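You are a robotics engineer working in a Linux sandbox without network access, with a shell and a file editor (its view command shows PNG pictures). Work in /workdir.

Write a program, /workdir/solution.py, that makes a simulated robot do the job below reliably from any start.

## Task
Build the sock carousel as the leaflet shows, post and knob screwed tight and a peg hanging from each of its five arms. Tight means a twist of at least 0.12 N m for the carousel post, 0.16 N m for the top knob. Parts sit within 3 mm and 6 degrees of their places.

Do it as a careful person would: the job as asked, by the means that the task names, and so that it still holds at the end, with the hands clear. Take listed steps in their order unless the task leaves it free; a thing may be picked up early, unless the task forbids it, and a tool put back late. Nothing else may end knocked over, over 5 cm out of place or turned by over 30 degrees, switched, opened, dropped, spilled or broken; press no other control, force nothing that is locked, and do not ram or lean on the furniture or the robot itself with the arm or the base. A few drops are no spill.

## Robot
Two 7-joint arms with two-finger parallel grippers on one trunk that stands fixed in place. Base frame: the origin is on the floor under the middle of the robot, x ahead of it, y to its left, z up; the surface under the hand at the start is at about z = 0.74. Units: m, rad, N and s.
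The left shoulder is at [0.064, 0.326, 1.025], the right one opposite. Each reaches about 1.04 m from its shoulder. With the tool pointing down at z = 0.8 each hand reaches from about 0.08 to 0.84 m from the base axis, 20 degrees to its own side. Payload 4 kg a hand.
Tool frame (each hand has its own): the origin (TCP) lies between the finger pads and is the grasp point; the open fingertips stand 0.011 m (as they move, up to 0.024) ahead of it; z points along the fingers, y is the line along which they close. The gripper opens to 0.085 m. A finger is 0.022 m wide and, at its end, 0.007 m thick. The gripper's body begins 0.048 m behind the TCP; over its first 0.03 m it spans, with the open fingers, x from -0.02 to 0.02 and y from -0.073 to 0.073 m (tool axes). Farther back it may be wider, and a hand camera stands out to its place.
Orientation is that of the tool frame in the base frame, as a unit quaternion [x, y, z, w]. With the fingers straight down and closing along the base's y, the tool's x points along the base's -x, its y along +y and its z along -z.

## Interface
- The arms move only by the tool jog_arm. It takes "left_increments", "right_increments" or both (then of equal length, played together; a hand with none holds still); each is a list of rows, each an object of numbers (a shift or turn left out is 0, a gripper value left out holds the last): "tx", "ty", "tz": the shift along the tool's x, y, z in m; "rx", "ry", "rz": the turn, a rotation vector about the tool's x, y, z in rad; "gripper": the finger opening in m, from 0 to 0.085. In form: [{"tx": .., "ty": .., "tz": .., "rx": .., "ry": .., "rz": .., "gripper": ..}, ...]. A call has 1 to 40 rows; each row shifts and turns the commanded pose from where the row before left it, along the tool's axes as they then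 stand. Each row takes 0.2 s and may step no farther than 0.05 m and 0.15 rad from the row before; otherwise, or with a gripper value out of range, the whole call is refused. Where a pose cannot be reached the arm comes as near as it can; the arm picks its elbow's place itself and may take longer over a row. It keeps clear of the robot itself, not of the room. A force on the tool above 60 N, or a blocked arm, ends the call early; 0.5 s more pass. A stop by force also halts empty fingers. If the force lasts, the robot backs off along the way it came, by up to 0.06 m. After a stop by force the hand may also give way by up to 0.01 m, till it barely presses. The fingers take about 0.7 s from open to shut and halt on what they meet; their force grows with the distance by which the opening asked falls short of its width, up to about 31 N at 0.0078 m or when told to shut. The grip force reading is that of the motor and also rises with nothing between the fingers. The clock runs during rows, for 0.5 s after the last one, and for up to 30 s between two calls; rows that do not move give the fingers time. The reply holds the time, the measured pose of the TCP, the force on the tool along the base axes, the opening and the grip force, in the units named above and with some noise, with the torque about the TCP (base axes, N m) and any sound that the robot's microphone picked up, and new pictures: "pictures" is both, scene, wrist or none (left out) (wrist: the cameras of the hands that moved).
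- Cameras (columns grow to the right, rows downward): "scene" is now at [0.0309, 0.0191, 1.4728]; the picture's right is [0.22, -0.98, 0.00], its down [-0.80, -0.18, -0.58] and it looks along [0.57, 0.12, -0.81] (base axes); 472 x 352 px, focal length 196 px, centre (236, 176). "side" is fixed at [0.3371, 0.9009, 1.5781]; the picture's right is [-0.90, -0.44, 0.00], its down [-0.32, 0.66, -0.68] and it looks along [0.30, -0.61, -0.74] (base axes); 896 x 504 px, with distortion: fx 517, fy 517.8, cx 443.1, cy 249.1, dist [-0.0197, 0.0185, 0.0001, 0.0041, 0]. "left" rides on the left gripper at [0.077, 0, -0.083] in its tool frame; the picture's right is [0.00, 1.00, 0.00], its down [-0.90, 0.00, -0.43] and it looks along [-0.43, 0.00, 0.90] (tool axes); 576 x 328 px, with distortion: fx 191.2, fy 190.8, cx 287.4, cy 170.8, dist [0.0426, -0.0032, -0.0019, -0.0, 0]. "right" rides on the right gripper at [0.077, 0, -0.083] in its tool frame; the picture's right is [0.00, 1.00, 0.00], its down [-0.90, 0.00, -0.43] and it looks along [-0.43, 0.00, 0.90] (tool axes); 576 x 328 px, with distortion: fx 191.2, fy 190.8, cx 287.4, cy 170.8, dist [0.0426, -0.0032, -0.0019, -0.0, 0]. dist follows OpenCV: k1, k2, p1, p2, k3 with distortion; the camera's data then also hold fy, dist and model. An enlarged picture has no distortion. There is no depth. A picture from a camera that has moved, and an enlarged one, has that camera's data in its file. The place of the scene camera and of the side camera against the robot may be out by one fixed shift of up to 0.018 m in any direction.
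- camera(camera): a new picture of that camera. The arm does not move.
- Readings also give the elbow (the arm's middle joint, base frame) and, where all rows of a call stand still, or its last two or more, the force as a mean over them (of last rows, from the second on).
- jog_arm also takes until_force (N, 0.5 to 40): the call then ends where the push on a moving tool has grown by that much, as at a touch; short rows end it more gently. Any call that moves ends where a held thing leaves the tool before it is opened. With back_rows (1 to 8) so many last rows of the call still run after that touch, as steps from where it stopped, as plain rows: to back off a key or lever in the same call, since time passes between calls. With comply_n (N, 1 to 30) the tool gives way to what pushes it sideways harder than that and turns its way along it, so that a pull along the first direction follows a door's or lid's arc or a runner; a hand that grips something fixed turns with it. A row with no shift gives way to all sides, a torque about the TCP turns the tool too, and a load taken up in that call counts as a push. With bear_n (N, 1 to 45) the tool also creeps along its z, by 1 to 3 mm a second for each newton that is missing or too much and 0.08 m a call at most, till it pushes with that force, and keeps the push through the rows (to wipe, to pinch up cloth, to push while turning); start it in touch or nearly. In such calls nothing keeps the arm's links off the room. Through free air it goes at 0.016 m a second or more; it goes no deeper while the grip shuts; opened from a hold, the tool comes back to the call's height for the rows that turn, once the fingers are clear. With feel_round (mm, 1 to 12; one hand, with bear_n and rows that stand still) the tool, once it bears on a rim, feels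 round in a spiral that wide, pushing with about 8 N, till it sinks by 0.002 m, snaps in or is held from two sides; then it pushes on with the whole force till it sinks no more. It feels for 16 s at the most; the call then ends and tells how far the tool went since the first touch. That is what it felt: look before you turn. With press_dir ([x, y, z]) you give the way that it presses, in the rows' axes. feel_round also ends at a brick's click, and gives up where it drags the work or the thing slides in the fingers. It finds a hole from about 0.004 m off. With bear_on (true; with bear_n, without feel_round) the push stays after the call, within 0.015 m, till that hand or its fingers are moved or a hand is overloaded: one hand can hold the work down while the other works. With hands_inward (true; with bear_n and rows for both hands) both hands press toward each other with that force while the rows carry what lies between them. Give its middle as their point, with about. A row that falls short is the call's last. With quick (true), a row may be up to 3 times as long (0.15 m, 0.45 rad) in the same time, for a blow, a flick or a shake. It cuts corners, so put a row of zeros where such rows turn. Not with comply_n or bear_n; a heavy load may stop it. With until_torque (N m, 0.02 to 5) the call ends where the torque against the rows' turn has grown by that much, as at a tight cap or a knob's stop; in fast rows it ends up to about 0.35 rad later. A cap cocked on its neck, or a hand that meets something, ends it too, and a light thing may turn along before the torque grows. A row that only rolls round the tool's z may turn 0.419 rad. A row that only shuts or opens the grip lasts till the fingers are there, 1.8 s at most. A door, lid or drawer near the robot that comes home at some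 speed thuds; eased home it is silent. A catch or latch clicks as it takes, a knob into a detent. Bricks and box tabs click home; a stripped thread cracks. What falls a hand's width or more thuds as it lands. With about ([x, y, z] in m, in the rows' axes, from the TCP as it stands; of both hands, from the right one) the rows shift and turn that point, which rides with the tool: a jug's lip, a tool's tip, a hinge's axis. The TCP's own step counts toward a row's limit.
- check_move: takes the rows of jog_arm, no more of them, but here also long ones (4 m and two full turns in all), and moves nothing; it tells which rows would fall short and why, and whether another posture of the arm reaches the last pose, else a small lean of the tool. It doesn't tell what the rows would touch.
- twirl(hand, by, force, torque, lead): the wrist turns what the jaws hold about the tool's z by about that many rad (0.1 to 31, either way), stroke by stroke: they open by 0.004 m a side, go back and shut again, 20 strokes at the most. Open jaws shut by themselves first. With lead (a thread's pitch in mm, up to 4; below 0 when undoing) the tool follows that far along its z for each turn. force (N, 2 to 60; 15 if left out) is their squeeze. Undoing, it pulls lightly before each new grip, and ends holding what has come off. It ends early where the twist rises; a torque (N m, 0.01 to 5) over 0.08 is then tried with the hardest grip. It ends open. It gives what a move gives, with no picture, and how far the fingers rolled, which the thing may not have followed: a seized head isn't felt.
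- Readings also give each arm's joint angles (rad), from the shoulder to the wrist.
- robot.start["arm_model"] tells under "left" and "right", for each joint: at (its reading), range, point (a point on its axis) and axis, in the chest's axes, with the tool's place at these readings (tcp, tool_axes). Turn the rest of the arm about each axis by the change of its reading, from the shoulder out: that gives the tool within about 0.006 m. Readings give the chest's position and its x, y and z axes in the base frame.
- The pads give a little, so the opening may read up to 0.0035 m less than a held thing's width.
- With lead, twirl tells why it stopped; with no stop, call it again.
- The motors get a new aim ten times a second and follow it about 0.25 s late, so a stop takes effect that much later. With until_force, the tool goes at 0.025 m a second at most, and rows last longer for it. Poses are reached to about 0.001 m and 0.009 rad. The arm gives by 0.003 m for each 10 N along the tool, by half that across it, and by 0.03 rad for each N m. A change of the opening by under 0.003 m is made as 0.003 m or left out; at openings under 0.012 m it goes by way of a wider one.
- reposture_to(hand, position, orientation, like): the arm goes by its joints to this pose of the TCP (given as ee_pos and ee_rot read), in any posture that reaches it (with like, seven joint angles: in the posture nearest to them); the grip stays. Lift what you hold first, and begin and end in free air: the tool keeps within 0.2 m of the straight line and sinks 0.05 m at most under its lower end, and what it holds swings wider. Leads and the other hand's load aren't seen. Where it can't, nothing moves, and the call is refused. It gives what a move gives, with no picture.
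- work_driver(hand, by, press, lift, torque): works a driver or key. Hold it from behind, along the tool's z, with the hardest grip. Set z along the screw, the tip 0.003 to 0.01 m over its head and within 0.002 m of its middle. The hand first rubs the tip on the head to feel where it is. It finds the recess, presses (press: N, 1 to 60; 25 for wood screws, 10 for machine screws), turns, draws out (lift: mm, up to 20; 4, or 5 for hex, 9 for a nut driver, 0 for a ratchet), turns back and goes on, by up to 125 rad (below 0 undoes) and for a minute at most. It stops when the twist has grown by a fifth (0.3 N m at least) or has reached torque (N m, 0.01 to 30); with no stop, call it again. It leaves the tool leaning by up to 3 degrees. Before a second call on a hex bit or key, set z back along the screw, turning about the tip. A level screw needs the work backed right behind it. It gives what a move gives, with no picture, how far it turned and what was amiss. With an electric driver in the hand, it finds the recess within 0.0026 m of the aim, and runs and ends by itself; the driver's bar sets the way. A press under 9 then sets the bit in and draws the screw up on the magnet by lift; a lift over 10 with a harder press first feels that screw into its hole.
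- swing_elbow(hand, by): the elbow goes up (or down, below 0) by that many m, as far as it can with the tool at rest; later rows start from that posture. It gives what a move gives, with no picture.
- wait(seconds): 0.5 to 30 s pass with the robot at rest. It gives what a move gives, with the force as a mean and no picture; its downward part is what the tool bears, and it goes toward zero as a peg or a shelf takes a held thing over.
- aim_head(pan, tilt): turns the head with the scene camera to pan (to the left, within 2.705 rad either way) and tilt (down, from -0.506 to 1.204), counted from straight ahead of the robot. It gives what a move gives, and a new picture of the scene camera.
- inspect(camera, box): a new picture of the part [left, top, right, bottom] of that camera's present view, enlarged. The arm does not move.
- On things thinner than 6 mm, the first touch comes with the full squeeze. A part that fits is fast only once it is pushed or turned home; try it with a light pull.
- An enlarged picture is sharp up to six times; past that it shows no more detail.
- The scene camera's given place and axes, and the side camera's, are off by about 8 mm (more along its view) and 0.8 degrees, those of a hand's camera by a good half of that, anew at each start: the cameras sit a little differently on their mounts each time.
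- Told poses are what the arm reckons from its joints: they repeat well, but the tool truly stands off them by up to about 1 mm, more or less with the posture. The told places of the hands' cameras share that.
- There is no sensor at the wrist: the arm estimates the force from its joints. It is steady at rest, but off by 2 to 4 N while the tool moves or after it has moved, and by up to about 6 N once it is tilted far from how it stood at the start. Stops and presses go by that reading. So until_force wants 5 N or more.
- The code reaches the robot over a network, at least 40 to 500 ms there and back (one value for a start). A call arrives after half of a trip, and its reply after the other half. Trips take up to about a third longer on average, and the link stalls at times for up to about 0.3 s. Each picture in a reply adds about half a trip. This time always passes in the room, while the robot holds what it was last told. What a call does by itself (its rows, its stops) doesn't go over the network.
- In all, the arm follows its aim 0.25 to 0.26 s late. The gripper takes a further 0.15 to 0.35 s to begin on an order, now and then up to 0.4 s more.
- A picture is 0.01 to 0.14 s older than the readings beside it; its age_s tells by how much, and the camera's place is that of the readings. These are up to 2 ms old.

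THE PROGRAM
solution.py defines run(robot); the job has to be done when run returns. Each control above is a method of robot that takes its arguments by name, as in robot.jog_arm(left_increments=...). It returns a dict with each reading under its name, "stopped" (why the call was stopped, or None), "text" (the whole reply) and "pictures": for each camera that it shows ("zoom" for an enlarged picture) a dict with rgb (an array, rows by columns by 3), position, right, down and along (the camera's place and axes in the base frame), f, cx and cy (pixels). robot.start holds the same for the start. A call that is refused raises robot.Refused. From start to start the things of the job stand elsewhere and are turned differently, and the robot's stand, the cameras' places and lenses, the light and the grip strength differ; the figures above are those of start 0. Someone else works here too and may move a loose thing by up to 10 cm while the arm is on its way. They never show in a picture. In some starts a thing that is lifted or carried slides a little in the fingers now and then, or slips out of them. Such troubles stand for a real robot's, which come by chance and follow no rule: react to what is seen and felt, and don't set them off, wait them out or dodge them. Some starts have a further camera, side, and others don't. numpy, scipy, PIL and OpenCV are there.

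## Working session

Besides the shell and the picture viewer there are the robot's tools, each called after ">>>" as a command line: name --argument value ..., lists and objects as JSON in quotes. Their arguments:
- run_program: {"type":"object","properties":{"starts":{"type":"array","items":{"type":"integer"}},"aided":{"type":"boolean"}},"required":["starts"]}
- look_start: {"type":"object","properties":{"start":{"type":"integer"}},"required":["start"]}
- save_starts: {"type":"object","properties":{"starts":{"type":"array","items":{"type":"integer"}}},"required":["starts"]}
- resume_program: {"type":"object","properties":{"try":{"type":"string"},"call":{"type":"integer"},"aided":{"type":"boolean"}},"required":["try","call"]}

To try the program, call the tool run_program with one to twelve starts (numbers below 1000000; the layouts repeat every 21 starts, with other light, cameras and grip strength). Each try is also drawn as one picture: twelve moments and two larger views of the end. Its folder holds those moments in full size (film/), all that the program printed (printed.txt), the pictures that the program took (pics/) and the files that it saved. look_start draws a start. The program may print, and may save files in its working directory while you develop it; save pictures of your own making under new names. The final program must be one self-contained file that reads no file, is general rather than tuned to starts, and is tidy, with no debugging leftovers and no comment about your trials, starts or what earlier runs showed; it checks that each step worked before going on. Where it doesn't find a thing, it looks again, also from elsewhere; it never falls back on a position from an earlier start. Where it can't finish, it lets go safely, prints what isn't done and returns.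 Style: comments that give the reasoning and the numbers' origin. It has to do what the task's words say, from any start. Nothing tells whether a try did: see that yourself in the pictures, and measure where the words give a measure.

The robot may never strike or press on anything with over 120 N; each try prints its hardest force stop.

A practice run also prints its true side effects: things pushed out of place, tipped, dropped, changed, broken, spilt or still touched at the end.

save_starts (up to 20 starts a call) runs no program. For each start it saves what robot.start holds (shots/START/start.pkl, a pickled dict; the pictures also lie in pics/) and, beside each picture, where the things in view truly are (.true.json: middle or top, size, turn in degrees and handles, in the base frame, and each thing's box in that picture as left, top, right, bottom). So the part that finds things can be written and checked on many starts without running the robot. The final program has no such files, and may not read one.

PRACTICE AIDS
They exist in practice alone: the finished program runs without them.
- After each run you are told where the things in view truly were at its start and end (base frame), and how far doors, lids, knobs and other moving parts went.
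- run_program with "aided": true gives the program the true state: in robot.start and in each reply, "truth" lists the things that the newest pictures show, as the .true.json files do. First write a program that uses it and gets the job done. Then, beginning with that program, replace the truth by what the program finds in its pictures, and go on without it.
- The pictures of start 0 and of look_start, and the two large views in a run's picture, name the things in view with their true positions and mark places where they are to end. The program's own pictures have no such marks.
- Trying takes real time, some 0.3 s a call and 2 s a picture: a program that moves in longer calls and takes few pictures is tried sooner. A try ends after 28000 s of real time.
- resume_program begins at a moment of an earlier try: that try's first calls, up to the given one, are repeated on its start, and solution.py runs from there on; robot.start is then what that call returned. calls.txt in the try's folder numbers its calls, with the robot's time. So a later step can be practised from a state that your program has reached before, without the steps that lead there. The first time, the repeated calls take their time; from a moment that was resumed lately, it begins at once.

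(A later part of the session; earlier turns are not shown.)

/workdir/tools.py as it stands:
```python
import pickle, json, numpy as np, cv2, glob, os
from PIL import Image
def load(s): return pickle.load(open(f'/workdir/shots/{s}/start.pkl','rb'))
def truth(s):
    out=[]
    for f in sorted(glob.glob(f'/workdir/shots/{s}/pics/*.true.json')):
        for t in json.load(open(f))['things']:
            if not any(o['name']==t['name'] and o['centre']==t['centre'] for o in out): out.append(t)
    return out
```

View /workdir/v/a.png

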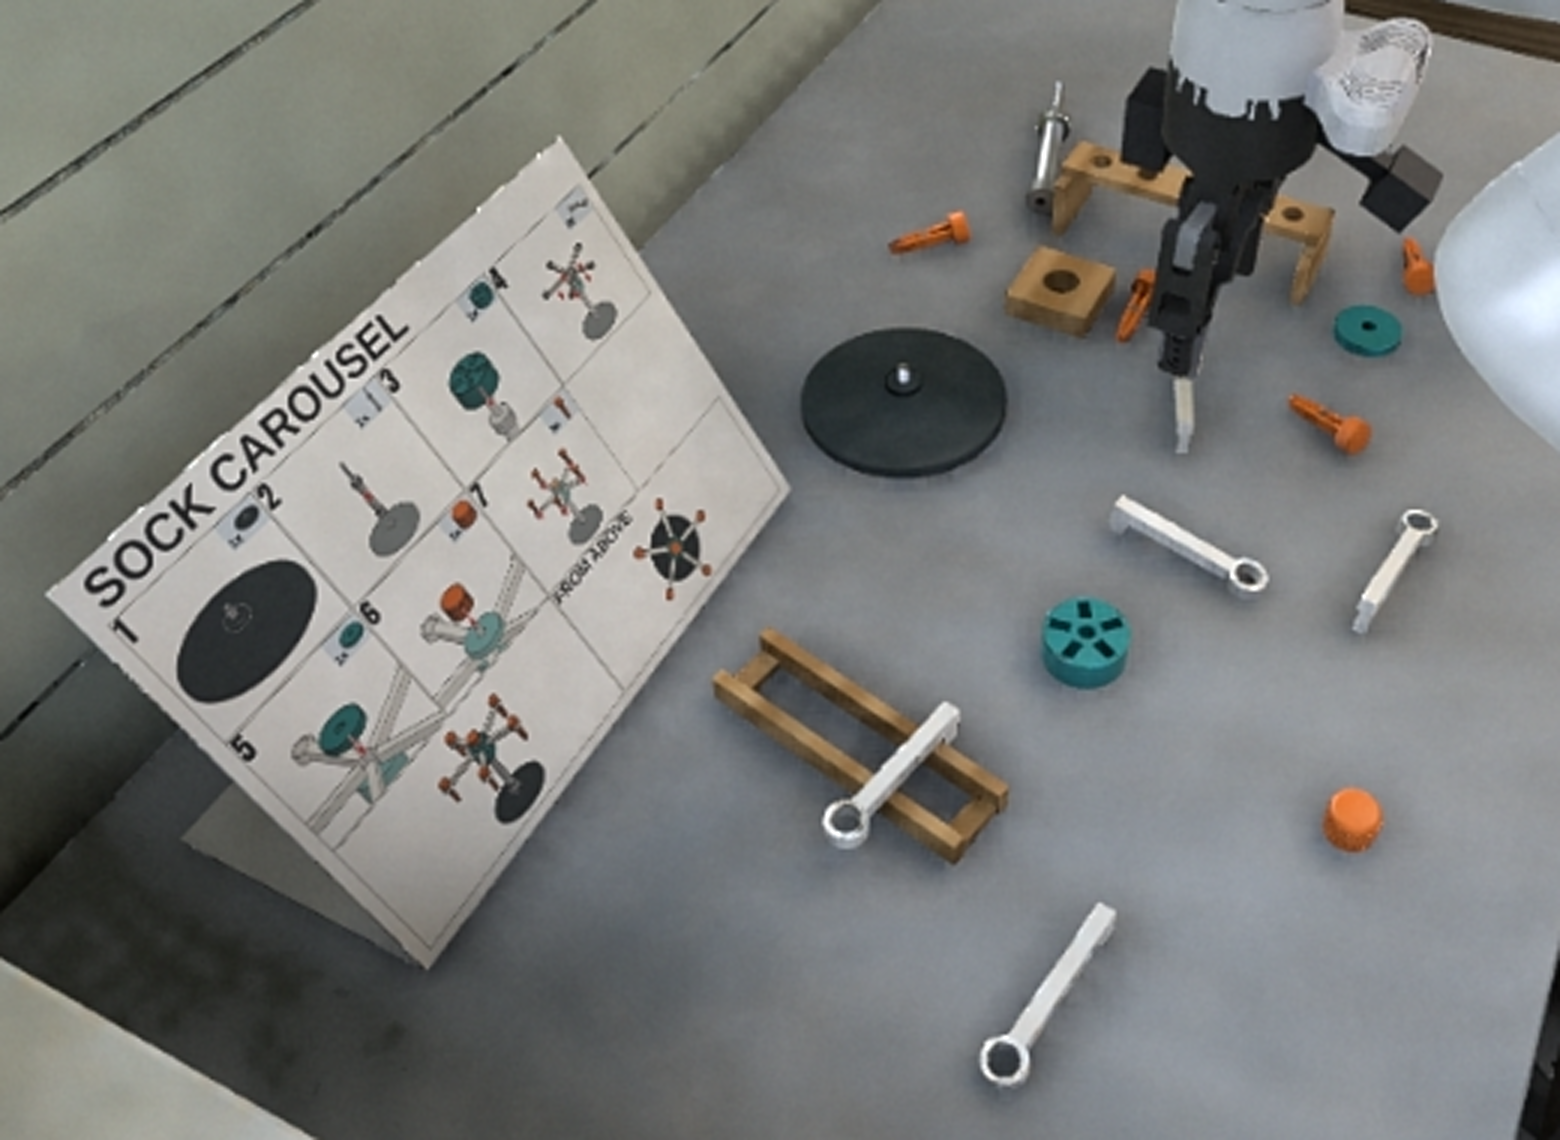

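View /workdir/v/sides1.png

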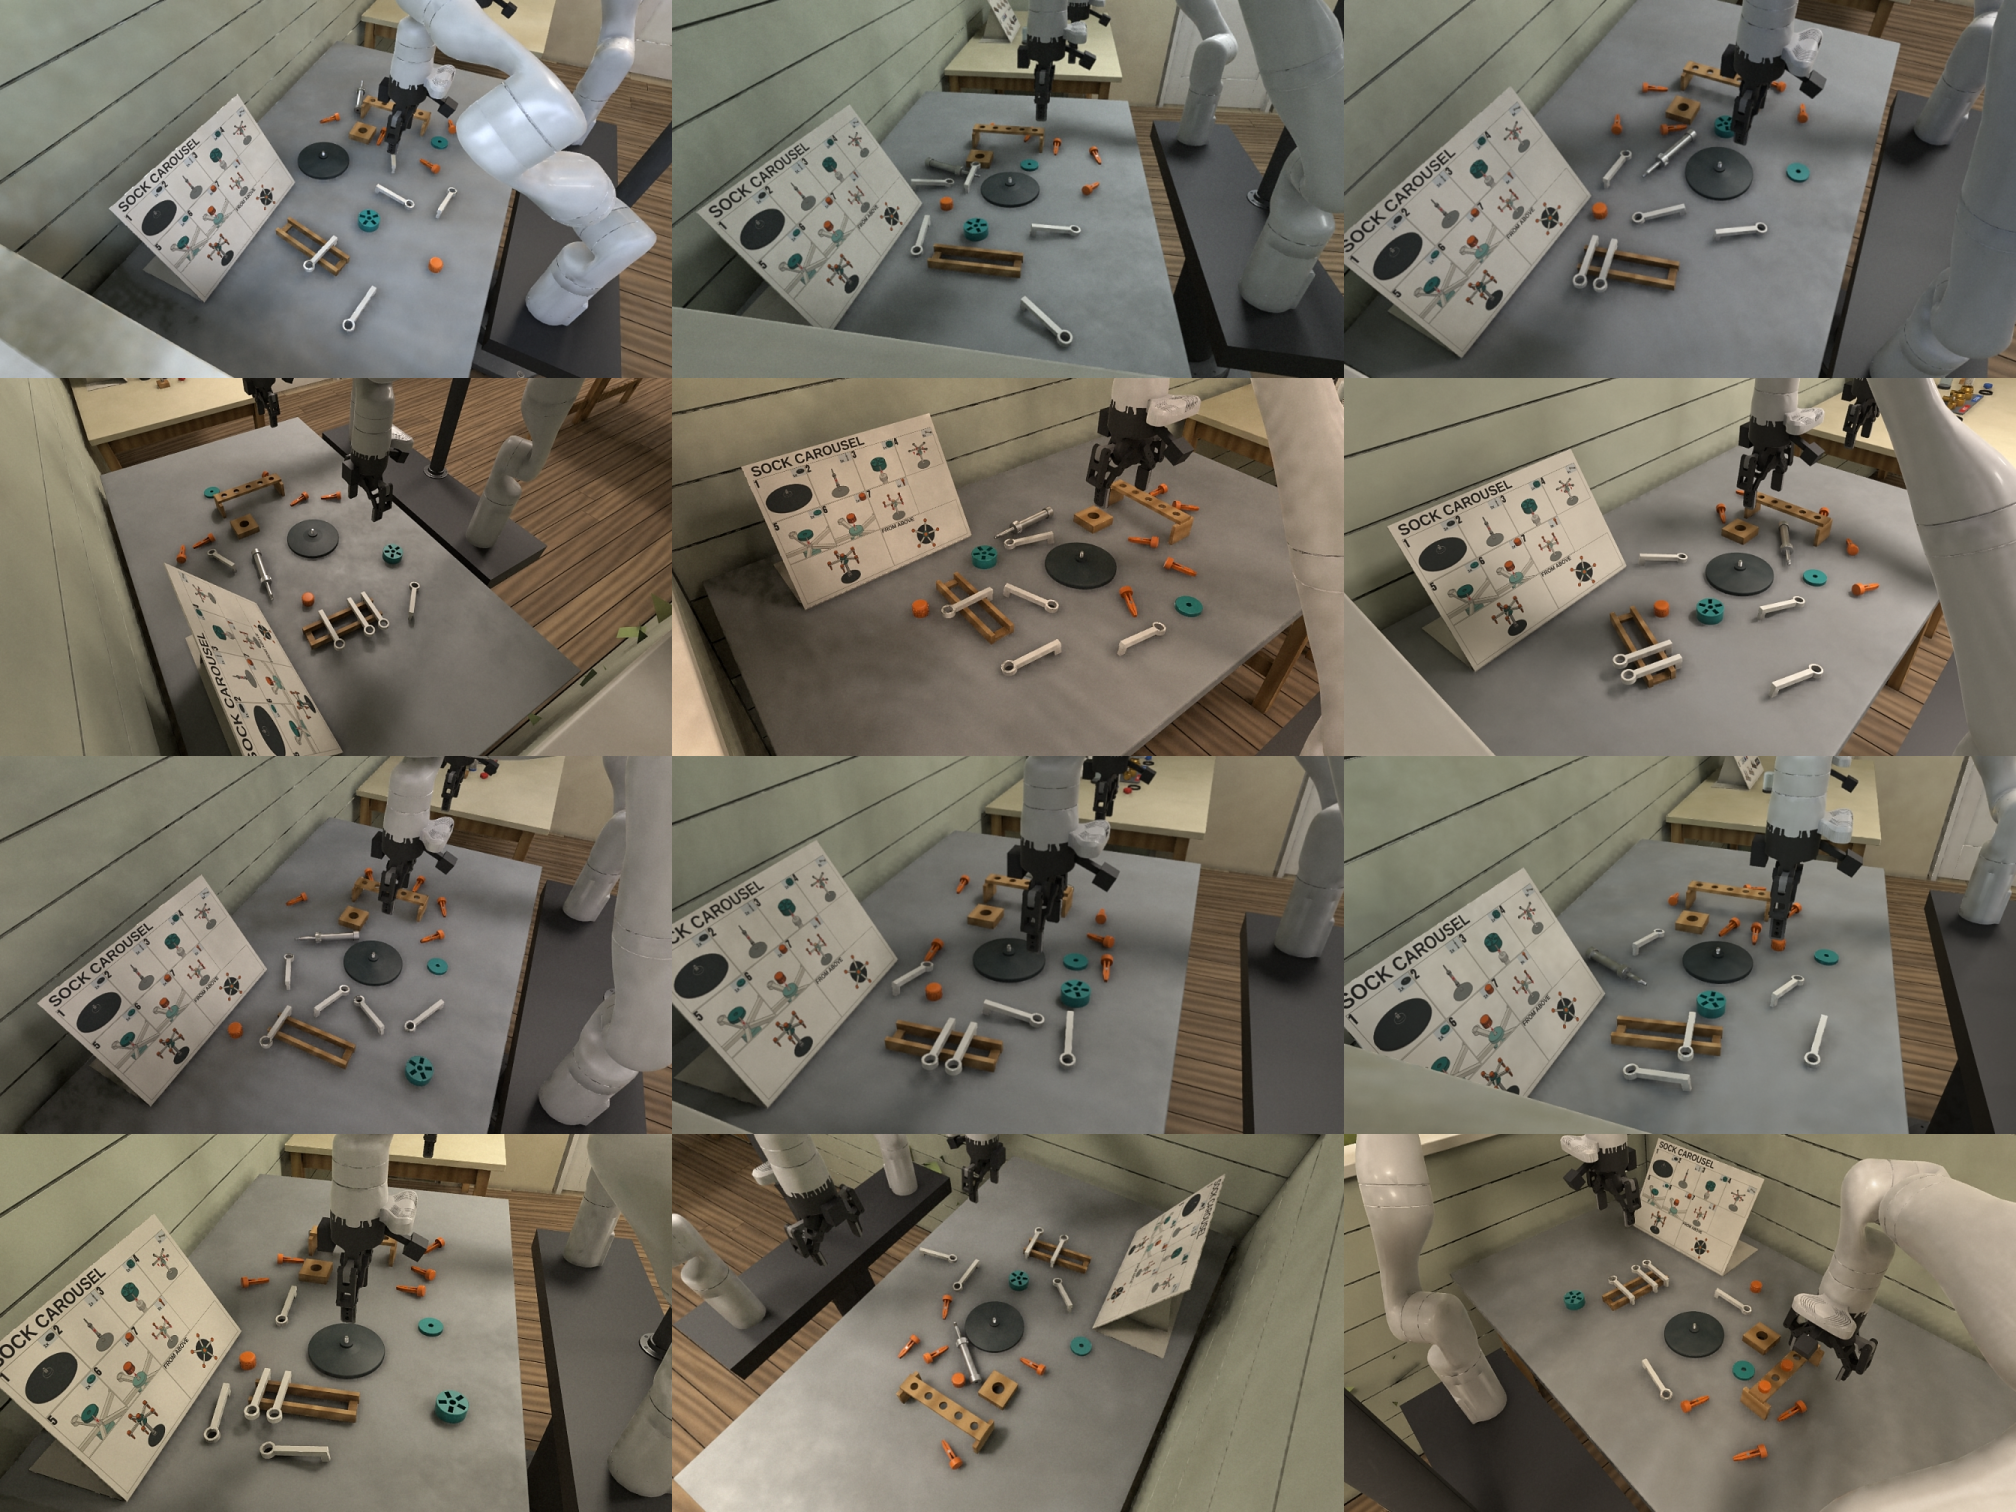

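View /workdir/v/sides2.png

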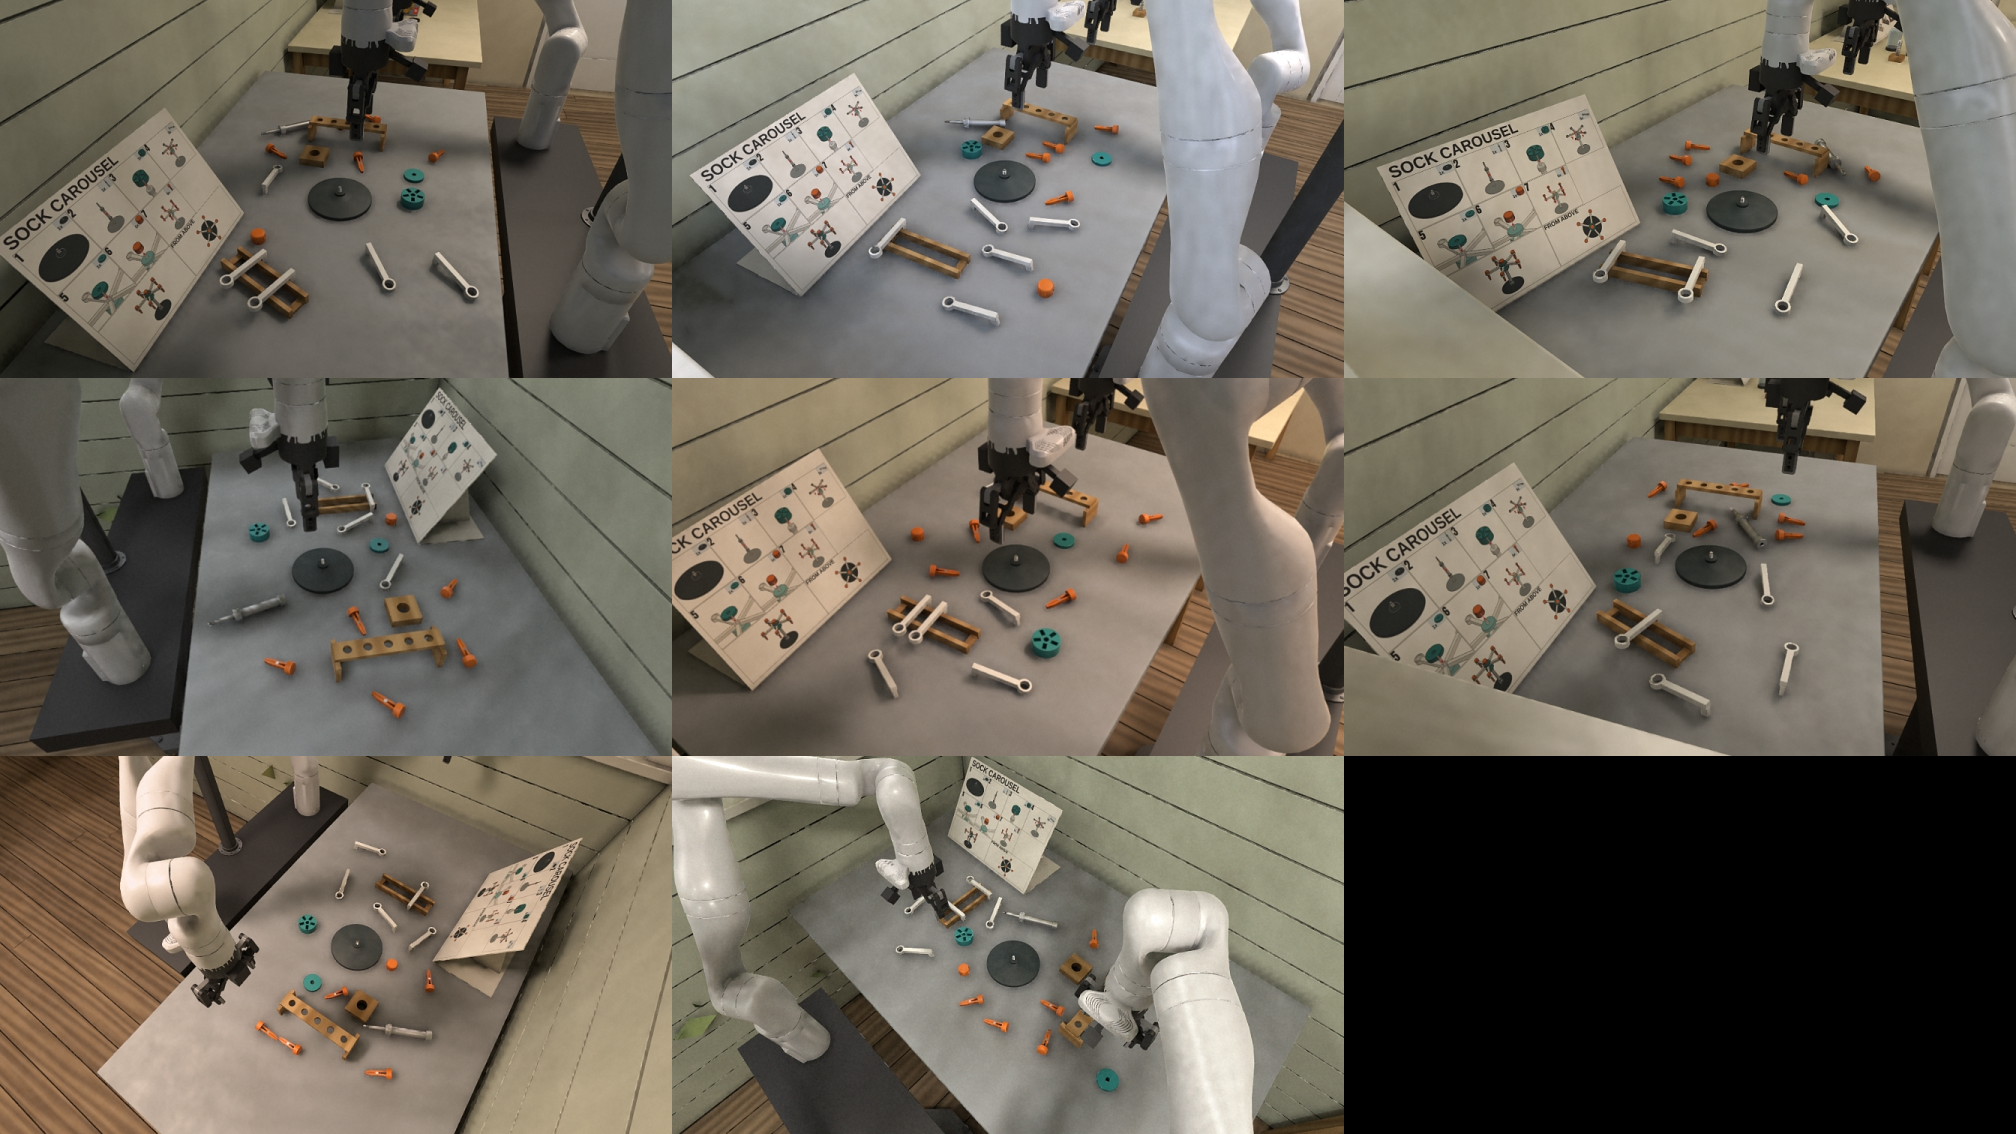

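>>> save_starts --starts '[20,21,22,23,24,25,26,27,28,29,30,31,32,33,34,35,36,37,38,39]'

```text
shots/20: start.pkl, pics/000_scene.true.json, pics/000_right.true.json, pics/000_left.true.json, pics/000_side.true.json
shots/21: start.pkl, pics/000_scene.true.json, pics/000_right.true.json, pics/000_left.true.json, pics/000_side.true.json
shots/22: start.pkl, pics/000_scene.true.json, pics/000_right.true.json, pics/000_left.true.json, pics/000_side.true.json
shots/23: start.pkl, pics/000_scene.true.json, pics/000_right.true.json, pics/000_left.true.json, pics/000_side.true.json
shots/24: start.pkl, pics/000_scene.true.json, pics/000_right.true.json, pics/000_left.true.json, pics/000_side.true.json
shots/25: start.pkl, pics/000_scene.true.json, pics/000_right.true.json, pics/000_left.true.json, pics/000_side.true.json
shots/26: start.pkl, pics/000_scene.true.json, pics/000_right.true.json, pics/000_left.true.json, pics/000_side.true.json
shots/27: start.pkl, pics/000_scene.true.json, pics/000_right.true.json, pics/000_left.true.json, pics/000_side.true.json
shots/28: start.pkl, pics/000_scene.true.json, pics/000_right.true.json, pics/000_left.true.json, pics/000_side.true.json
shots/29: start.pkl, pics/000_scene.true.json, pics/000_right.true.json, pics/000_left.true.json, pics/000_side.true.json
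shots/30: start.pkl, pics/000_scene.true.json, pics/000_right.true.json, pics/000_left.true.json, pics/000_side.true.json
shots/31: start.pkl, pics/000_scene.true.json, pics/000_right.true.json, pics/000_left.true.json, pics/000_side.true.json
shots/32: start.pkl, pics/000_scene.true.json, pics/000_right.true.json, pics/000_left.true.json, pics/000_side.true.json
shots/33: start.pkl, pics/000_scene.true.json, pics/000_right.true.json, pics/000_left.true.json, pics/000_side.true.json
shots/34: start.pkl, pics/000_scene.true.json, pics/000_right.true.json, pics/000_left.true.json, pics/000_side.true.json
shots/35: start.pkl, pics/000_scene.true.json, pics/000_right.true.json, pics/000_left.true.json, pics/000_side.true.json
shots/36: start.pkl, pics/000_scene.true.json, pics/000_right.true.json, pics/000_left.true.json, pics/000_side.true.json
shots/37: start.pkl, pics/000_scene.true.json, pics/000_right.true.json, pics/000_left.true.json, pics/000_side.true.json
shots/38: start.pkl, pics/000_scene.true.json, pics/000_right.true.json, pics/000_left.true.json, pics/000_side.true.json
shots/39: start.pkl, pics/000_scene.true.json, pics/000_right.true.json, pics/000_left.true.json, pics/000_side.true.json
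```

```bash
cd /workdir; python3 -c "
from tools import *
import collections
for s in range(40):
    d=load(s); T=truth(s)
    c=collections.defaultdict(list)
    for t in T: c[t['name']].append(t)
    f=lambda n:' '.join('(%.2f,%.2f,%.3f|%d,%d)'%(*t['centre'],t['yaw'],t['tilt']) for t in c[n])
    print(s,'side' in d['pictures'],'foot',f('iron foot'),'post',f('carousel post'),'hub',f('carousel hub'),'disc',f('locking disc'),'knob',f('top knob'))
    print('     arms',[(t['centre'][2],t['tilt']) for t in c['carousel arm']],'pegs',[(t['centre'][2],t['tilt']) for t in c['hanging peg']], [ (n,f(n),c[n][0]['size']) for n in list(c) if n not in ('iron foot','carousel post','carousel hub','locking disc','top knob','carousel arm','hanging peg','peg rack')])
"
```

```text
0 True foot (0.73,0.13,0.761|175,0) post (0.76,-0.23,0.755|18,89) hub (0.51,0.29,0.752|153,0) disc (0.43,-0.11,0.745|-2,0) knob (0.32,0.34,0.752|46,0)
     arms [(0.747, 10), (0.759, 0), (0.747, 10), (0.747, 10), (0.747, 10)] pegs [(0.749, 80), (0.749, 80), (0.749, 80), (0.749, 80), (0.749, 80)] []
1 True foot (0.61,0.05,0.761|-91,0) post (0.79,-0.02,0.755|-108,89) hub (0.66,0.23,0.752|50,0) disc (0.57,-0.09,0.745|14,0) knob (0.76,0.14,0.752|4,0)
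     arms [(0.757, 2), (0.747, 10), (0.747, 10), (0.747, 10), (0.747, 10)] pegs [(0.749, 80), (0.749, 80), (0.749, 80), (0.749, 80), (0.749, 80)] []
2 True foot (0.51,0.02,0.761|92,0) post (0.64,0.02,0.755|-107,89) hub (0.55,-0.12,0.752|118,0) disc (0.34,-0.06,0.745|-7,0) knob (0.71,0.23,0.752|-179,0)
     arms [(0.747, 10), (0.747, 10), (0.747, 10), (0.759, 0), (0.759, 0)] pegs [(0.749, 80), (0.749, 80), (0.749, 80), (0.749, 80), (0.749, 80)] []
3 True foot (0.51,0.06,0.761|-173,0) post (0.70,0.12,0.755|-100,89) hub (0.34,0.25,0.752|116,0) disc (0.70,-0.32,0.745|-115,0) knob (0.64,0.26,0.752|7,0)
     arms [(0.759, 0), (0.759, 0), (0.747, 10), (0.759, 0), (0.747, 10)] pegs [(0.749, 80), (0.749, 80), (0.749, 80), (0.749, 80), (0.749, 80)] []
4 True foot (0.66,0.11,0.761|-90,0) post (0.85,0.12,0.755|-87,89) hub (0.81,0.27,0.752|67,0) disc (0.43,0.03,0.745|22,0) knob (0.75,0.47,0.752|-124,0)
     arms [(0.747, 10), (0.747, 10), (0.759, 0), (0.747, 10), (0.747, 10)] pegs [(0.749, 80), (0.749, 80), (0.749, 80), (0.749, 80), (0.749, 80)] [('arm rest', '(0.69,0.38,0.751|-90,0)', [0.055, 0.2, 0.022])]
5 True foot (0.62,0.01,0.761|-177,0) post (0.59,-0.16,0.755|-55,89) hub (0.59,0.16,0.752|-52,0) disc (0.48,-0.10,0.745|-13,0) knob (0.67,0.22,0.752|14,0)
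     arms [(0.759, 0), (0.759, 0), (0.747, 10), (0.747, 10), (0.747, 10)] pegs [(0.749, 80), (0.749, 80), (0.749, 80), (0.749, 80), (0.749, 80)] []
6 True foot (0.55,0.14,0.761|-93,0) post (0.70,0.12,0.755|-59,89) hub (0.34,0.40,0.752|-158,0) disc (0.39,0.08,0.745|35,0) knob (0.76,0.49,0.752|-19,0)
     arms [(0.747, 10), (0.747, 10), (0.747, 10), (0.747, 10), (0.759, 0)] pegs [(0.749, 80), (0.749, 80), (0.749, 80), (0.749, 80), (0.749, 80)] []
7 True foot (0.65,-0.04,0.761|-88,0) post (0.69,-0.42,0.755|162,89) hub (0.48,0.03,0.752|117,0) disc (0.51,-0.09,0.745|52,0) knob (0.75,0.12,0.752|3,0)
     arms [(0.747, 10), (0.759, 0), (0.759, 0), (0.747, 10), (0.747, 10)] pegs [(0.749, 80), (0.749, 80), (0.749, 80), (0.749, 80), (0.749, 80)] []
8 True foot (0.67,0.10,0.761|-85,0) post (0.87,0.21,0.755|-24,89) hub (0.64,0.27,0.752|58,0) disc (0.43,0.01,0.745|45,0) knob (0.55,-0.01,0.752|-176,0)
     arms [(0.747, 10), (0.759, 0), (0.747, 10), (0.747, 10), (0.747, 10)] pegs [(0.749, 80), (0.749, 80), (0.749, 80), (0.749, 80), (0.749, 80)] []
9 True foot (0.59,0.17,0.761|170,0) post (0.70,-0.30,0.755|34,89) hub (0.36,0.27,0.752|-60,0) disc (0.42,0.05,0.745|85,0) knob (0.77,0.25,0.752|-155,0)
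     arms [(0.747, 10), (0.747, 10), (0.747, 10), (0.759, 0), (0.759, 0)] pegs [(0.749, 80), (0.749, 80), (0.749, 80), (0.749, 80), (0.749, 80)] [('arm rest', '(0.63,0.32,0.751|-86,0)', [0.055, 0.2, 0.022])]
10 True foot (0.66,0.01,0.761|-90,0) post (0.64,-0.10,0.755|-36,89) hub (0.64,0.17,0.752|97,0) disc (0.88,0.08,0.745|146,0) knob (0.68,-0.17,0.752|93,0)
     arms [(0.759, 0), (0.747, 10), (0.759, 0), (0.747, 10), (0.747, 10)] pegs [(0.749, 80), (0.749, 80), (0.749, 80), (0.749, 80), (0.749, 80)] [('arm rest', '(0.68,0.32,0.751|-82,0)', [0.055, 0.2, 0.022])]
11 True foot (0.56,0.15,0.761|-87,0) post (0.79,-0.03,0.755|36,89) hub (0.40,0.47,0.752|-65,0) disc (0.56,-0.02,0.745|-101,0) knob (0.82,0.14,0.752|62,0)
     arms [(0.747, 10), (0.759, 0), (0.747, 10), (0.759, 0), (0.759, 0)] pegs [(0.78, 0), (0.749, 80), (0.78, 0), (0.749, 80), (0.749, 80)] []
12 True foot (0.56,0.07,0.761|-94,0) post (0.79,-0.22,0.755|-142,89) hub (0.39,0.04,0.752|167,0) disc (0.39,-0.07,0.745|132,0) knob (0.71,0.25,0.752|163,0)
     arms [(0.747, 10), (0.759, 0), (0.747, 10), (0.759, 0), (0.747, 10)] pegs [(0.749, 80), (0.749, 80), (0.749, 80), (0.749, 80), (0.749, 80)] []
13 True foot (0.56,0.01,0.761|-90,0) post (0.77,-0.17,0.755|-154,89) hub (0.70,-0.05,0.752|-19,0) disc (0.38,-0.20,0.745|-122,0) knob (0.32,0.26,0.752|95,0)
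     arms [(0.747, 10), (0.747, 10), (0.747, 10), (0.747, 10), (0.759, 0)] pegs [(0.749, 80), (0.749, 80), (0.749, 80), (0.749, 80), (0.749, 80)] []
14 True foot (0.56,-0.03,0.761|-92,0) post (0.49,-0.37,0.755|-134,89) hub (0.69,0.05,0.752|98,0) disc (0.42,-0.18,0.745|75,0) knob (0.68,-0.09,0.752|-1,0)
     arms [(0.759, 0), (0.747, 10), (0.747, 10), (0.747, 10), (0.759, 0)] pegs [(0.749, 80), (0.749, 80), (0.749, 80), (0.749, 80), (0.749, 80)] []
15 True foot (0.51,-0.12,0.761|-93,0) post (0.32,-0.24,0.755|16,89) hub (0.35,0.05,0.752|-105,0) disc (0.67,-0.05,0.745|-112,0) knob (0.73,0.05,0.752|-66,0)
     arms [(0.747, 10), (0.747, 10), (0.747, 10), (0.747, 10), (0.759, 0)] pegs [(0.749, 80), (0.749, 80), (0.749, 80), (0.749, 80), (0.749, 80)] [('arm rest', '(0.61,0.14,0.751|-91,0)', [0.055, 0.2, 0.022])]
16 True foot (0.60,0.06,0.761|-85,0) post (0.83,-0.23,0.755|-103,89) hub (0.42,0.22,0.752|38,0) disc (0.56,-0.09,0.745|50,0) knob (0.87,0.10,0.752|-63,0)
     arms [(0.747, 10), (0.747, 10), (0.759, 0), (0.759, 0), (0.747, 10)] pegs [(0.749, 80), (0.749, 80), (0.749, 80), (0.749, 80), (0.749, 80)] []
17 True foot (0.60,0.03,0.761|-85,0) post (0.56,-0.16,0.755|126,89) hub (0.75,0.14,0.752|164,0) disc (0.49,-0.34,0.745|150,0) knob (0.80,-0.01,0.752|-154,0)
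     arms [(0.747, 10), (0.747, 10), (0.759, 0), (0.747, 10), (0.747, 10)] pegs [(0.749, 80), (0.749, 80), (0.749, 80), (0.749, 80), (0.749, 80)] []
18 True foot (0.56,-0.09,0.761|-93,0) post (0.79,-0.24,0.755|26,89) hub (0.38,-0.11,0.752|88,0) disc (0.51,-0.26,0.745|-154,0) knob (0.68,-0.08,0.752|-159,0)
     arms [(0.747, 10), (0.747, 10), (0.747, 10), (0.759, 0), (0.747, 10)] pegs [(0.749, 80), (0.749, 80), (0.749, 80), (0.749, 80), (0.749, 80)] []
19 True foot (0.61,0.11,0.761|-90,0) post (0.76,0.18,0.755|-64,89) hub (0.57,0.28,0.752|91,0) disc (0.52,-0.29,0.745|135,0) knob (0.49,0.20,0.752|109,0)
     arms [(0.747, 10), (0.759, 0), (0.747, 10), (0.747, 10), (0.759, 0)] pegs [(0.749, 80), (0.749, 80), (0.749, 80), (0.749, 80), (0.749, 80)] []
20 True foot (0.53,-0.04,0.761|-23,0) post (0.46,-0.20,0.755|-158,89) hub (0.50,0.13,0.752|58,0) disc (0.79,-0.01,0.745|103,0) knob (0.71,0.09,0.752|106,0)
     arms [(0.747, 10), (0.759, 0), (0.759, 0), (0.747, 10), (0.747, 10)] pegs [(0.749, 80), (0.749, 80), (0.749, 80), (0.749, 80), (0.749, 80)] [('arm rest', '(0.68,0.25,0.751|-112,0)', [0.055, 0.2, 0.022])]
21 True foot (0.73,0.13,0.761|175,0) post (0.76,-0.23,0.755|18,89) hub (0.51,0.29,0.752|153,0) disc (0.43,-0.11,0.745|-2,0) knob (0.32,0.34,0.752|46,0)
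     arms [(0.747, 10), (0.759, 0), (0.747, 10), (0.747, 10), (0.747, 10)] pegs [(0.749, 80), (0.749, 80), (0.749, 80), (0.749, 80), (0.749, 80)] []
22 True foot (0.61,0.05,0.761|-91,0) post (0.79,-0.02,0.755|-108,89) hub (0.66,0.23,0.752|50,0) disc (0.57,-0.09,0.745|14,0) knob (0.76,0.14,0.752|4,0)
     arms [(0.757, 2), (0.747, 10), (0.747, 10), (0.747, 10), (0.747, 10)] pegs [(0.749, 80), (0.749, 80), (0.749, 80), (0.749, 80), (0.749, 80)] []
23 True foot (0.51,0.02,0.761|92,0) post (0.64,0.02,0.755|-107,89) hub (0.55,-0.12,0.752|118,0) disc (0.34,-0.06,0.745|-7,0) knob (0.71,0.23,0.752|-179,0)
     arms [(0.747, 10), (0.747, 10), (0.747, 10), (0.759, 0), (0.759, 0)] pegs [(0.749, 80), (0.749, 80), (0.749, 80), (0.749, 80), (0.749, 80)] []
24 True foot (0.51,0.06,0.761|-173,0) post (0.70,0.12,0.755|-100,89) hub (0.34,0.25,0.752|116,0) disc (0.70,-0.32,0.745|-115,0) knob (0.64,0.26,0.752|7,0)
     arms [(0.759, 0), (0.759, 0), (0.747, 10), (0.759, 0), (0.747, 10)] pegs [(0.749, 80), (0.749, 80), (0.749, 80), (0.749, 80), (0.749, 80)] []
25 True foot (0.66,0.11,0.761|-90,0) post (0.85,0.12,0.755|-87,89) hub (0.81,0.27,0.752|67,0) disc (0.43,0.03,0.745|22,0) knob (0.75,0.47,0.752|-124,0)
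     arms [(0.747, 10), (0.747, 10), (0.759, 0), (0.747, 10), (0.747, 10)] pegs [(0.749, 80), (0.749, 80), (0.749, 80), (0.749, 80), (0.749, 80)] []
26 True foot (0.62,0.01,0.761|-177,0) post (0.59,-0.16,0.755|-55,89) hub (0.59,0.16,0.752|-52,0) disc (0.48,-0.10,0.745|-13,0) knob (0.67,0.22,0.752|14,0)
     arms [(0.759, 0), (0.759, 0), (0.747, 10), (0.747, 10), (0.747, 10)] pegs [(0.749, 80), (0.749, 80), (0.749, 80), (0.749, 80), (0.749, 80)] []
27 True foot (0.55,0.14,0.761|-93,0) post (0.70,0.12,0.755|-60,89) hub (0.34,0.40,0.752|-158,0) disc (0.39,0.08,0.745|35,0) knob (0.76,0.49,0.752|-19,0)
     arms [(0.747, 10), (0.747, 10), (0.747, 10), (0.747, 10), (0.759, 0)] pegs [(0.749, 80), (0.749, 80), (0.749, 80), (0.749, 80), (0.749, 80)] []
28 True foot (0.65,-0.04,0.761|-88,0) post (0.69,-0.42,0.755|162,89) hub (0.48,0.03,0.752|117,0) disc (0.51,-0.09,0.745|52,0) knob (0.75,0.12,0.752|3,0)
     arms [(0.747, 10), (0.759, 0), (0.759, 0), (0.747, 10), (0.747, 10)] pegs [(0.749, 80), (0.749, 80), (0.749, 80), (0.749, 80), (0.749, 80)] []
29 True foot (0.67,0.10,0.761|-85,0) post (0.87,0.21,0.755|-24,89) hub (0.64,0.27,0.752|58,0) disc (0.43,0.01,0.745|45,0) knob (0.55,-0.01,0.752|-176,0)
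     arms [(0.747, 10), (0.759, 0), (0.747, 10), (0.747, 10), (0.747, 10)] pegs [(0.749, 80), (0.749, 80), (0.749, 80), (0.749, 80), (0.749, 80)] []
30 True foot (0.59,0.17,0.761|170,0) post (0.70,-0.30,0.755|34,89) hub (0.36,0.27,0.752|-60,0) disc (0.42,0.05,0.745|85,0) knob (0.77,0.25,0.752|-155,0)
     arms [(0.747, 10), (0.747, 10), (0.747, 10), (0.759, 0), (0.759, 0)] pegs [(0.749, 80), (0.749, 80), (0.749, 80), (0.749, 80), (0.749, 80)] []
31 True foot (0.66,0.01,0.761|-90,0) post (0.64,-0.10,0.755|-36,89) hub (0.64,0.17,0.752|97,0) disc (0.88,0.08,0.745|146,0) knob (0.68,-0.17,0.752|93,0)
     arms [(0.759, 0), (0.747, 10), (0.759, 0), (0.747, 10), (0.747, 10)] pegs [(0.749, 80), (0.749, 80), (0.749, 80), (0.749, 80), (0.749, 80)] []
32 True foot (0.56,0.15,0.761|-87,0) post (0.79,-0.03,0.755|36,89) hub (0.40,0.47,0.752|-65,0) disc (0.56,-0.02,0.745|-101,0) knob (0.82,0.14,0.752|62,0)
     arms [(0.747, 10), (0.759, 0), (0.747, 10), (0.759, 0), (0.759, 0)] pegs [(0.78, 0), (0.749, 80), (0.78, 0), (0.749, 80), (0.749, 80)] []
33 True foot (0.56,0.07,0.761|-94,0) post (0.79,-0.22,0.755|-142,89) hub (0.39,0.04,0.752|167,0) disc (0.39,-0.07,0.745|132,0) knob (0.71,0.25,0.752|163,0)
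     arms [(0.747, 10), (0.759, 0), (0.747, 10), (0.759, 0), (0.747, 10)] pegs [(0.749, 80), (0.749, 80), (0.749, 80), (0.749, 80), (0.749, 80)] []
34 True foot (0.56,0.01,0.761|-90,0) post (0.77,-0.17,0.755|-154,89) hub (0.70,-0.05,0.752|-19,0) disc (0.38,-0.20,0.745|-122,0) knob (0.32,0.26,0.752|95,0)
     arms [(0.747, 10), (0.747, 10), (0.747, 10), (0.747, 10), (0.759, 0)] pegs [(0.749, 80), (0.749, 80), (0.749, 80), (0.749, 80), (0.749, 80)] []
35 True foot (0.56,-0.03,0.761|-92,0) post (0.49,-0.37,0.755|-134,89) hub (0.69,0.05,0.752|98,0) disc (0.42,-0.18,0.745|75,0) knob (0.68,-0.09,0.752|-1,0)
     arms [(0.759, 0), (0.747, 10), (0.747, 10), (0.747, 10), (0.759, 0)] pegs [(0.749, 80), (0.749, 80), (0.749, 80), (0.749, 80), (0.749, 80)] []
36 True foot (0.51,-0.12,0.761|-93,0) post (0.32,-0.24,0.755|16,89) hub (0.35,0.05,0.752|-105,0) disc (0.67,-0.05,0.745|-112,0) knob (0.73,0.05,0.752|-66,0)
     arms [(0.747, 10), (0.747, 10), (0.747, 10), (0.747, 10), (0.759, 0)] pegs [(0.749, 80), (0.749, 80), (0.749, 80), (0.749, 80), (0.749, 80)] [('arm rest', '(0.61,0.14,0.751|-91,0)', [0.055, 0.2, 0.022])]
37 True foot (0.60,0.06,0.761|-85,0) post (0.83,-0.23,0.755|-103,89) hub (0.42,0.22,0.752|38,0) disc (0.56,-0.09,0.745|50,0) knob (0.87,0.10,0.752|-63,0)
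     arms [(0.747, 10), (0.747, 10), (0.759, 0), (0.759, 0), (0.747, 10)] pegs [(0.749, 80), (0.749, 80), (0.749, 80), (0.749, 80), (0.749, 80)] []
38 True foot (0.60,0.03,0.761|-85,0) post (0.56,-0.16,0.755|126,89) hub (0.75,0.14,0.752|164,0) disc (0.49,-0.34,0.745|150,0) knob (0.80,-0.01,0.752|-154,0)
     arms [(0.747, 10), (0.747, 10), (0.759, 0), (0.747, 10), (0.747, 10)] pegs [(0.749, 80), (0.749, 80), (0.749, 80), (0.749, 80), (0.749, 80)] []
39 True foot (0.56,-0.09,0.761|-92,0) post (0.79,-0.24,0.755|26,89) hub (0.38,-0.11,0.752|88,0) disc (0.51,-0.26,0.745|-154,0) knob (0.68,-0.08,0.752|-159,0)
     arms [(0.747, 10), (0.747, 10), (0.747, 10), (0.759, 0), (0.747, 10)] pegs [(0.749, 80), (0.749, 80), (0.749, 80), (0.749, 80), (0.749, 80)] [('arm rest', '(0.58,0.17,0.751|-92,0)', [0.055, 0.2, 0.022])]
```

```bash
cd /workdir; mkdir -p ex; cat > ex/base.py <<'E'
import numpy as np, cv2, pickle, time
from scipy.spatial.transform import Rotation as Rot
def Rz(a): return Rot.from_rotvec([0,0,a]).as_matrix()
def Ry(a): return Rot.from_rotvec([0,a,0]).as_matrix()
def Rx(a): return Rot.from_rotvec([a,0,0]).as_matrix()
DOWN=np.diag([-1.,1,-1])
class B:
    def __init__(s,robot):
        s.r=robot; s.last=robot.start; s.n=0; s.log=[]
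    def upd(s,rep):
        s.last={**s.last,**rep}; return rep
    def pose(s,h):
        return np.array(s.last[h+'_ee_pos']),Rot.from_quat(s.last[h+'_ee_rot']).as_matrix()
    def rows(s,p0,R0,p1,R1,step=0.04,rstep=0.13):
        rv=Rot.from_matrix(R0.T@R1).as_rotvec()
        n=max(1,int(np.ceil(max(np.linalg.norm(p1-p0)/step,np.linalg.norm(rv)/rstep))))
        out=[];R=R0
        for i in range(n):
            t=R.T@(p1-p0)/n; r=rv/n
            out.append(dict(tx=t[0],ty=t[1],tz=t[2],rx=r[0],ry=r[1],rz=r[2]))
            R=R@Rot.from_rotvec(r).as_matrix()
        return [{k:float(v) for k,v in o.items()} for o in out]
    def go(s,h,p,R=None,step=0.04,rstep=0.13,**kw):
        p0,R0=s.pose(h); p=np.array(p,float); R=R0 if R is None else R
        rows=s.rows(p0,R0,p,R,step,rstep)
        for i in range(0,len(rows),40):
            rep=s.upd(s.r.jog_arm(**{h+'_increments':rows[i:i+40]},**kw))
        p1,R1=s.pose(h)
        print('go',h,np.round(p,4),'err mm',np.round((p1-p)*1e3,1),'deg %.2f'%np.degrees(Rot.from_matrix(R1.T@R).magnitude()),rep['stopped'],'F',rep[h+'_wrist_force'],'t',rep['time_s'])
        return rep
    def grip(s,h,w):
        rep=s.upd(s.r.jog_arm(**{h+'_increments':[dict(gripper=w)]}))
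        print('grip',h,w,rep[h+'_width'],rep[h+'_gripper_force'],rep['stopped']); return rep
    def keep(s,tag,cam,pic,rep):
        d=dict(tag=tag,cam=cam,pic=pic,state={k:v for k,v in s.last.items() if k not in('pictures','arm_model')})
        pickle.dump(d,open(f'{s.n:03d}_{tag}.pkl','wb')); s.n+=1
        return pic
    def cam(s,cam,tag):
        rep=s.upd(s.r.camera(camera=cam)); return s.keep(tag,cam,rep['pictures'][cam],rep)
    def zoom(s,cam,box,tag):
        rep=s.upd(s.r.inspect(camera=cam,box=[int(round(b)) for b in box])); return s.keep(tag,cam,rep['pictures']['zoom'],rep)
def proj(pic,X):
    d=np.array(X)-np.array(pic['position']); z=d@np.array(pic['along']); x=d@np.array(pic['right'])/z; y=d@np.array(pic['down'])/z
    k=pic.get('dist',[0]*5); r2=x*x+y*y; g=1+k[0]*r2+k[1]*r2*r2
    xd=x*g+2*k[2]*x*y+k[3]*(r2+2*x*x); yd=y*g+k[2]*(r2+2*y*y)+2*k[3]*x*y
    return np.array([pic['cx']+pic['f']*xd,pic['cy']+pic.get('fy',pic['f'])*yd]),z
E
cat > ex/e1.py <<'E'
def run(robot):
    b=B(robot)
    print(robot.start['truth'])
    def look(h,X,tag,size,yaw=0,tilt=0,dist=0.06,dx=0.0):
        R=Rz(yaw)@Ry(tilt)@DOWN
        b.go(h,np.array(X)-R[:,2]*dist-R[:,0]*dx,R)
        pic=b.cam(h,tag)
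        uv,z=proj(pic,X); r=size/z*pic['f']
        zz=b.zoom(h,[max(0,uv[0]-r),max(0,uv[1]-r),min(576,uv[0]+r),min(328,uv[1]+r)],tag+'_z')
        print({k:(v.shape if k=='rgb' else v) for k,v in zz.items()})
    print(robot.check_move(left_increments=[dict(tx=-0.6)]))
    look('left',[0.514,0.289,0.752],'hub',0.045,dx=0.05)
    look('left',[0.482,0.181,0.747],'arm',0.07,yaw=1.45,dx=0.03)
    look('left',[0.731,0.127,0.761],'foot',0.09,dist=0.09,dx=0.03)
    look('left',[0.731,0.127,0.771],'stud',0.025,dist=0.06,dx=0.0)
    b.go('left',[0.66,0.36,0.98],Rz(0.3)@Ry(-0.6)@DOWN)
    b.cam('left','leaf'); rep=b.zoom('left',[150,0,430,250],'leaf_z')
    b.go('left',[0.45,0.36,0.98],DOWN)
    look('right',[0.43,-0.109,0.745],'disc',0.04,dx=0.05)
    look('right',[0.431,0.01,0.749],'peg',0.045,yaw=-0.47,dx=0.05)
    b.go('right',[0.5,-0.15,0.95],DOWN)
    look('right',[0.759,-0.229,0.755],'post',0.11,yaw=-1.25,dist=0.09,dx=0.05)
    print(b.last['text'])
E
cat ex/base.py ex/e1.py > solution.py
```

```text
(no output)
```

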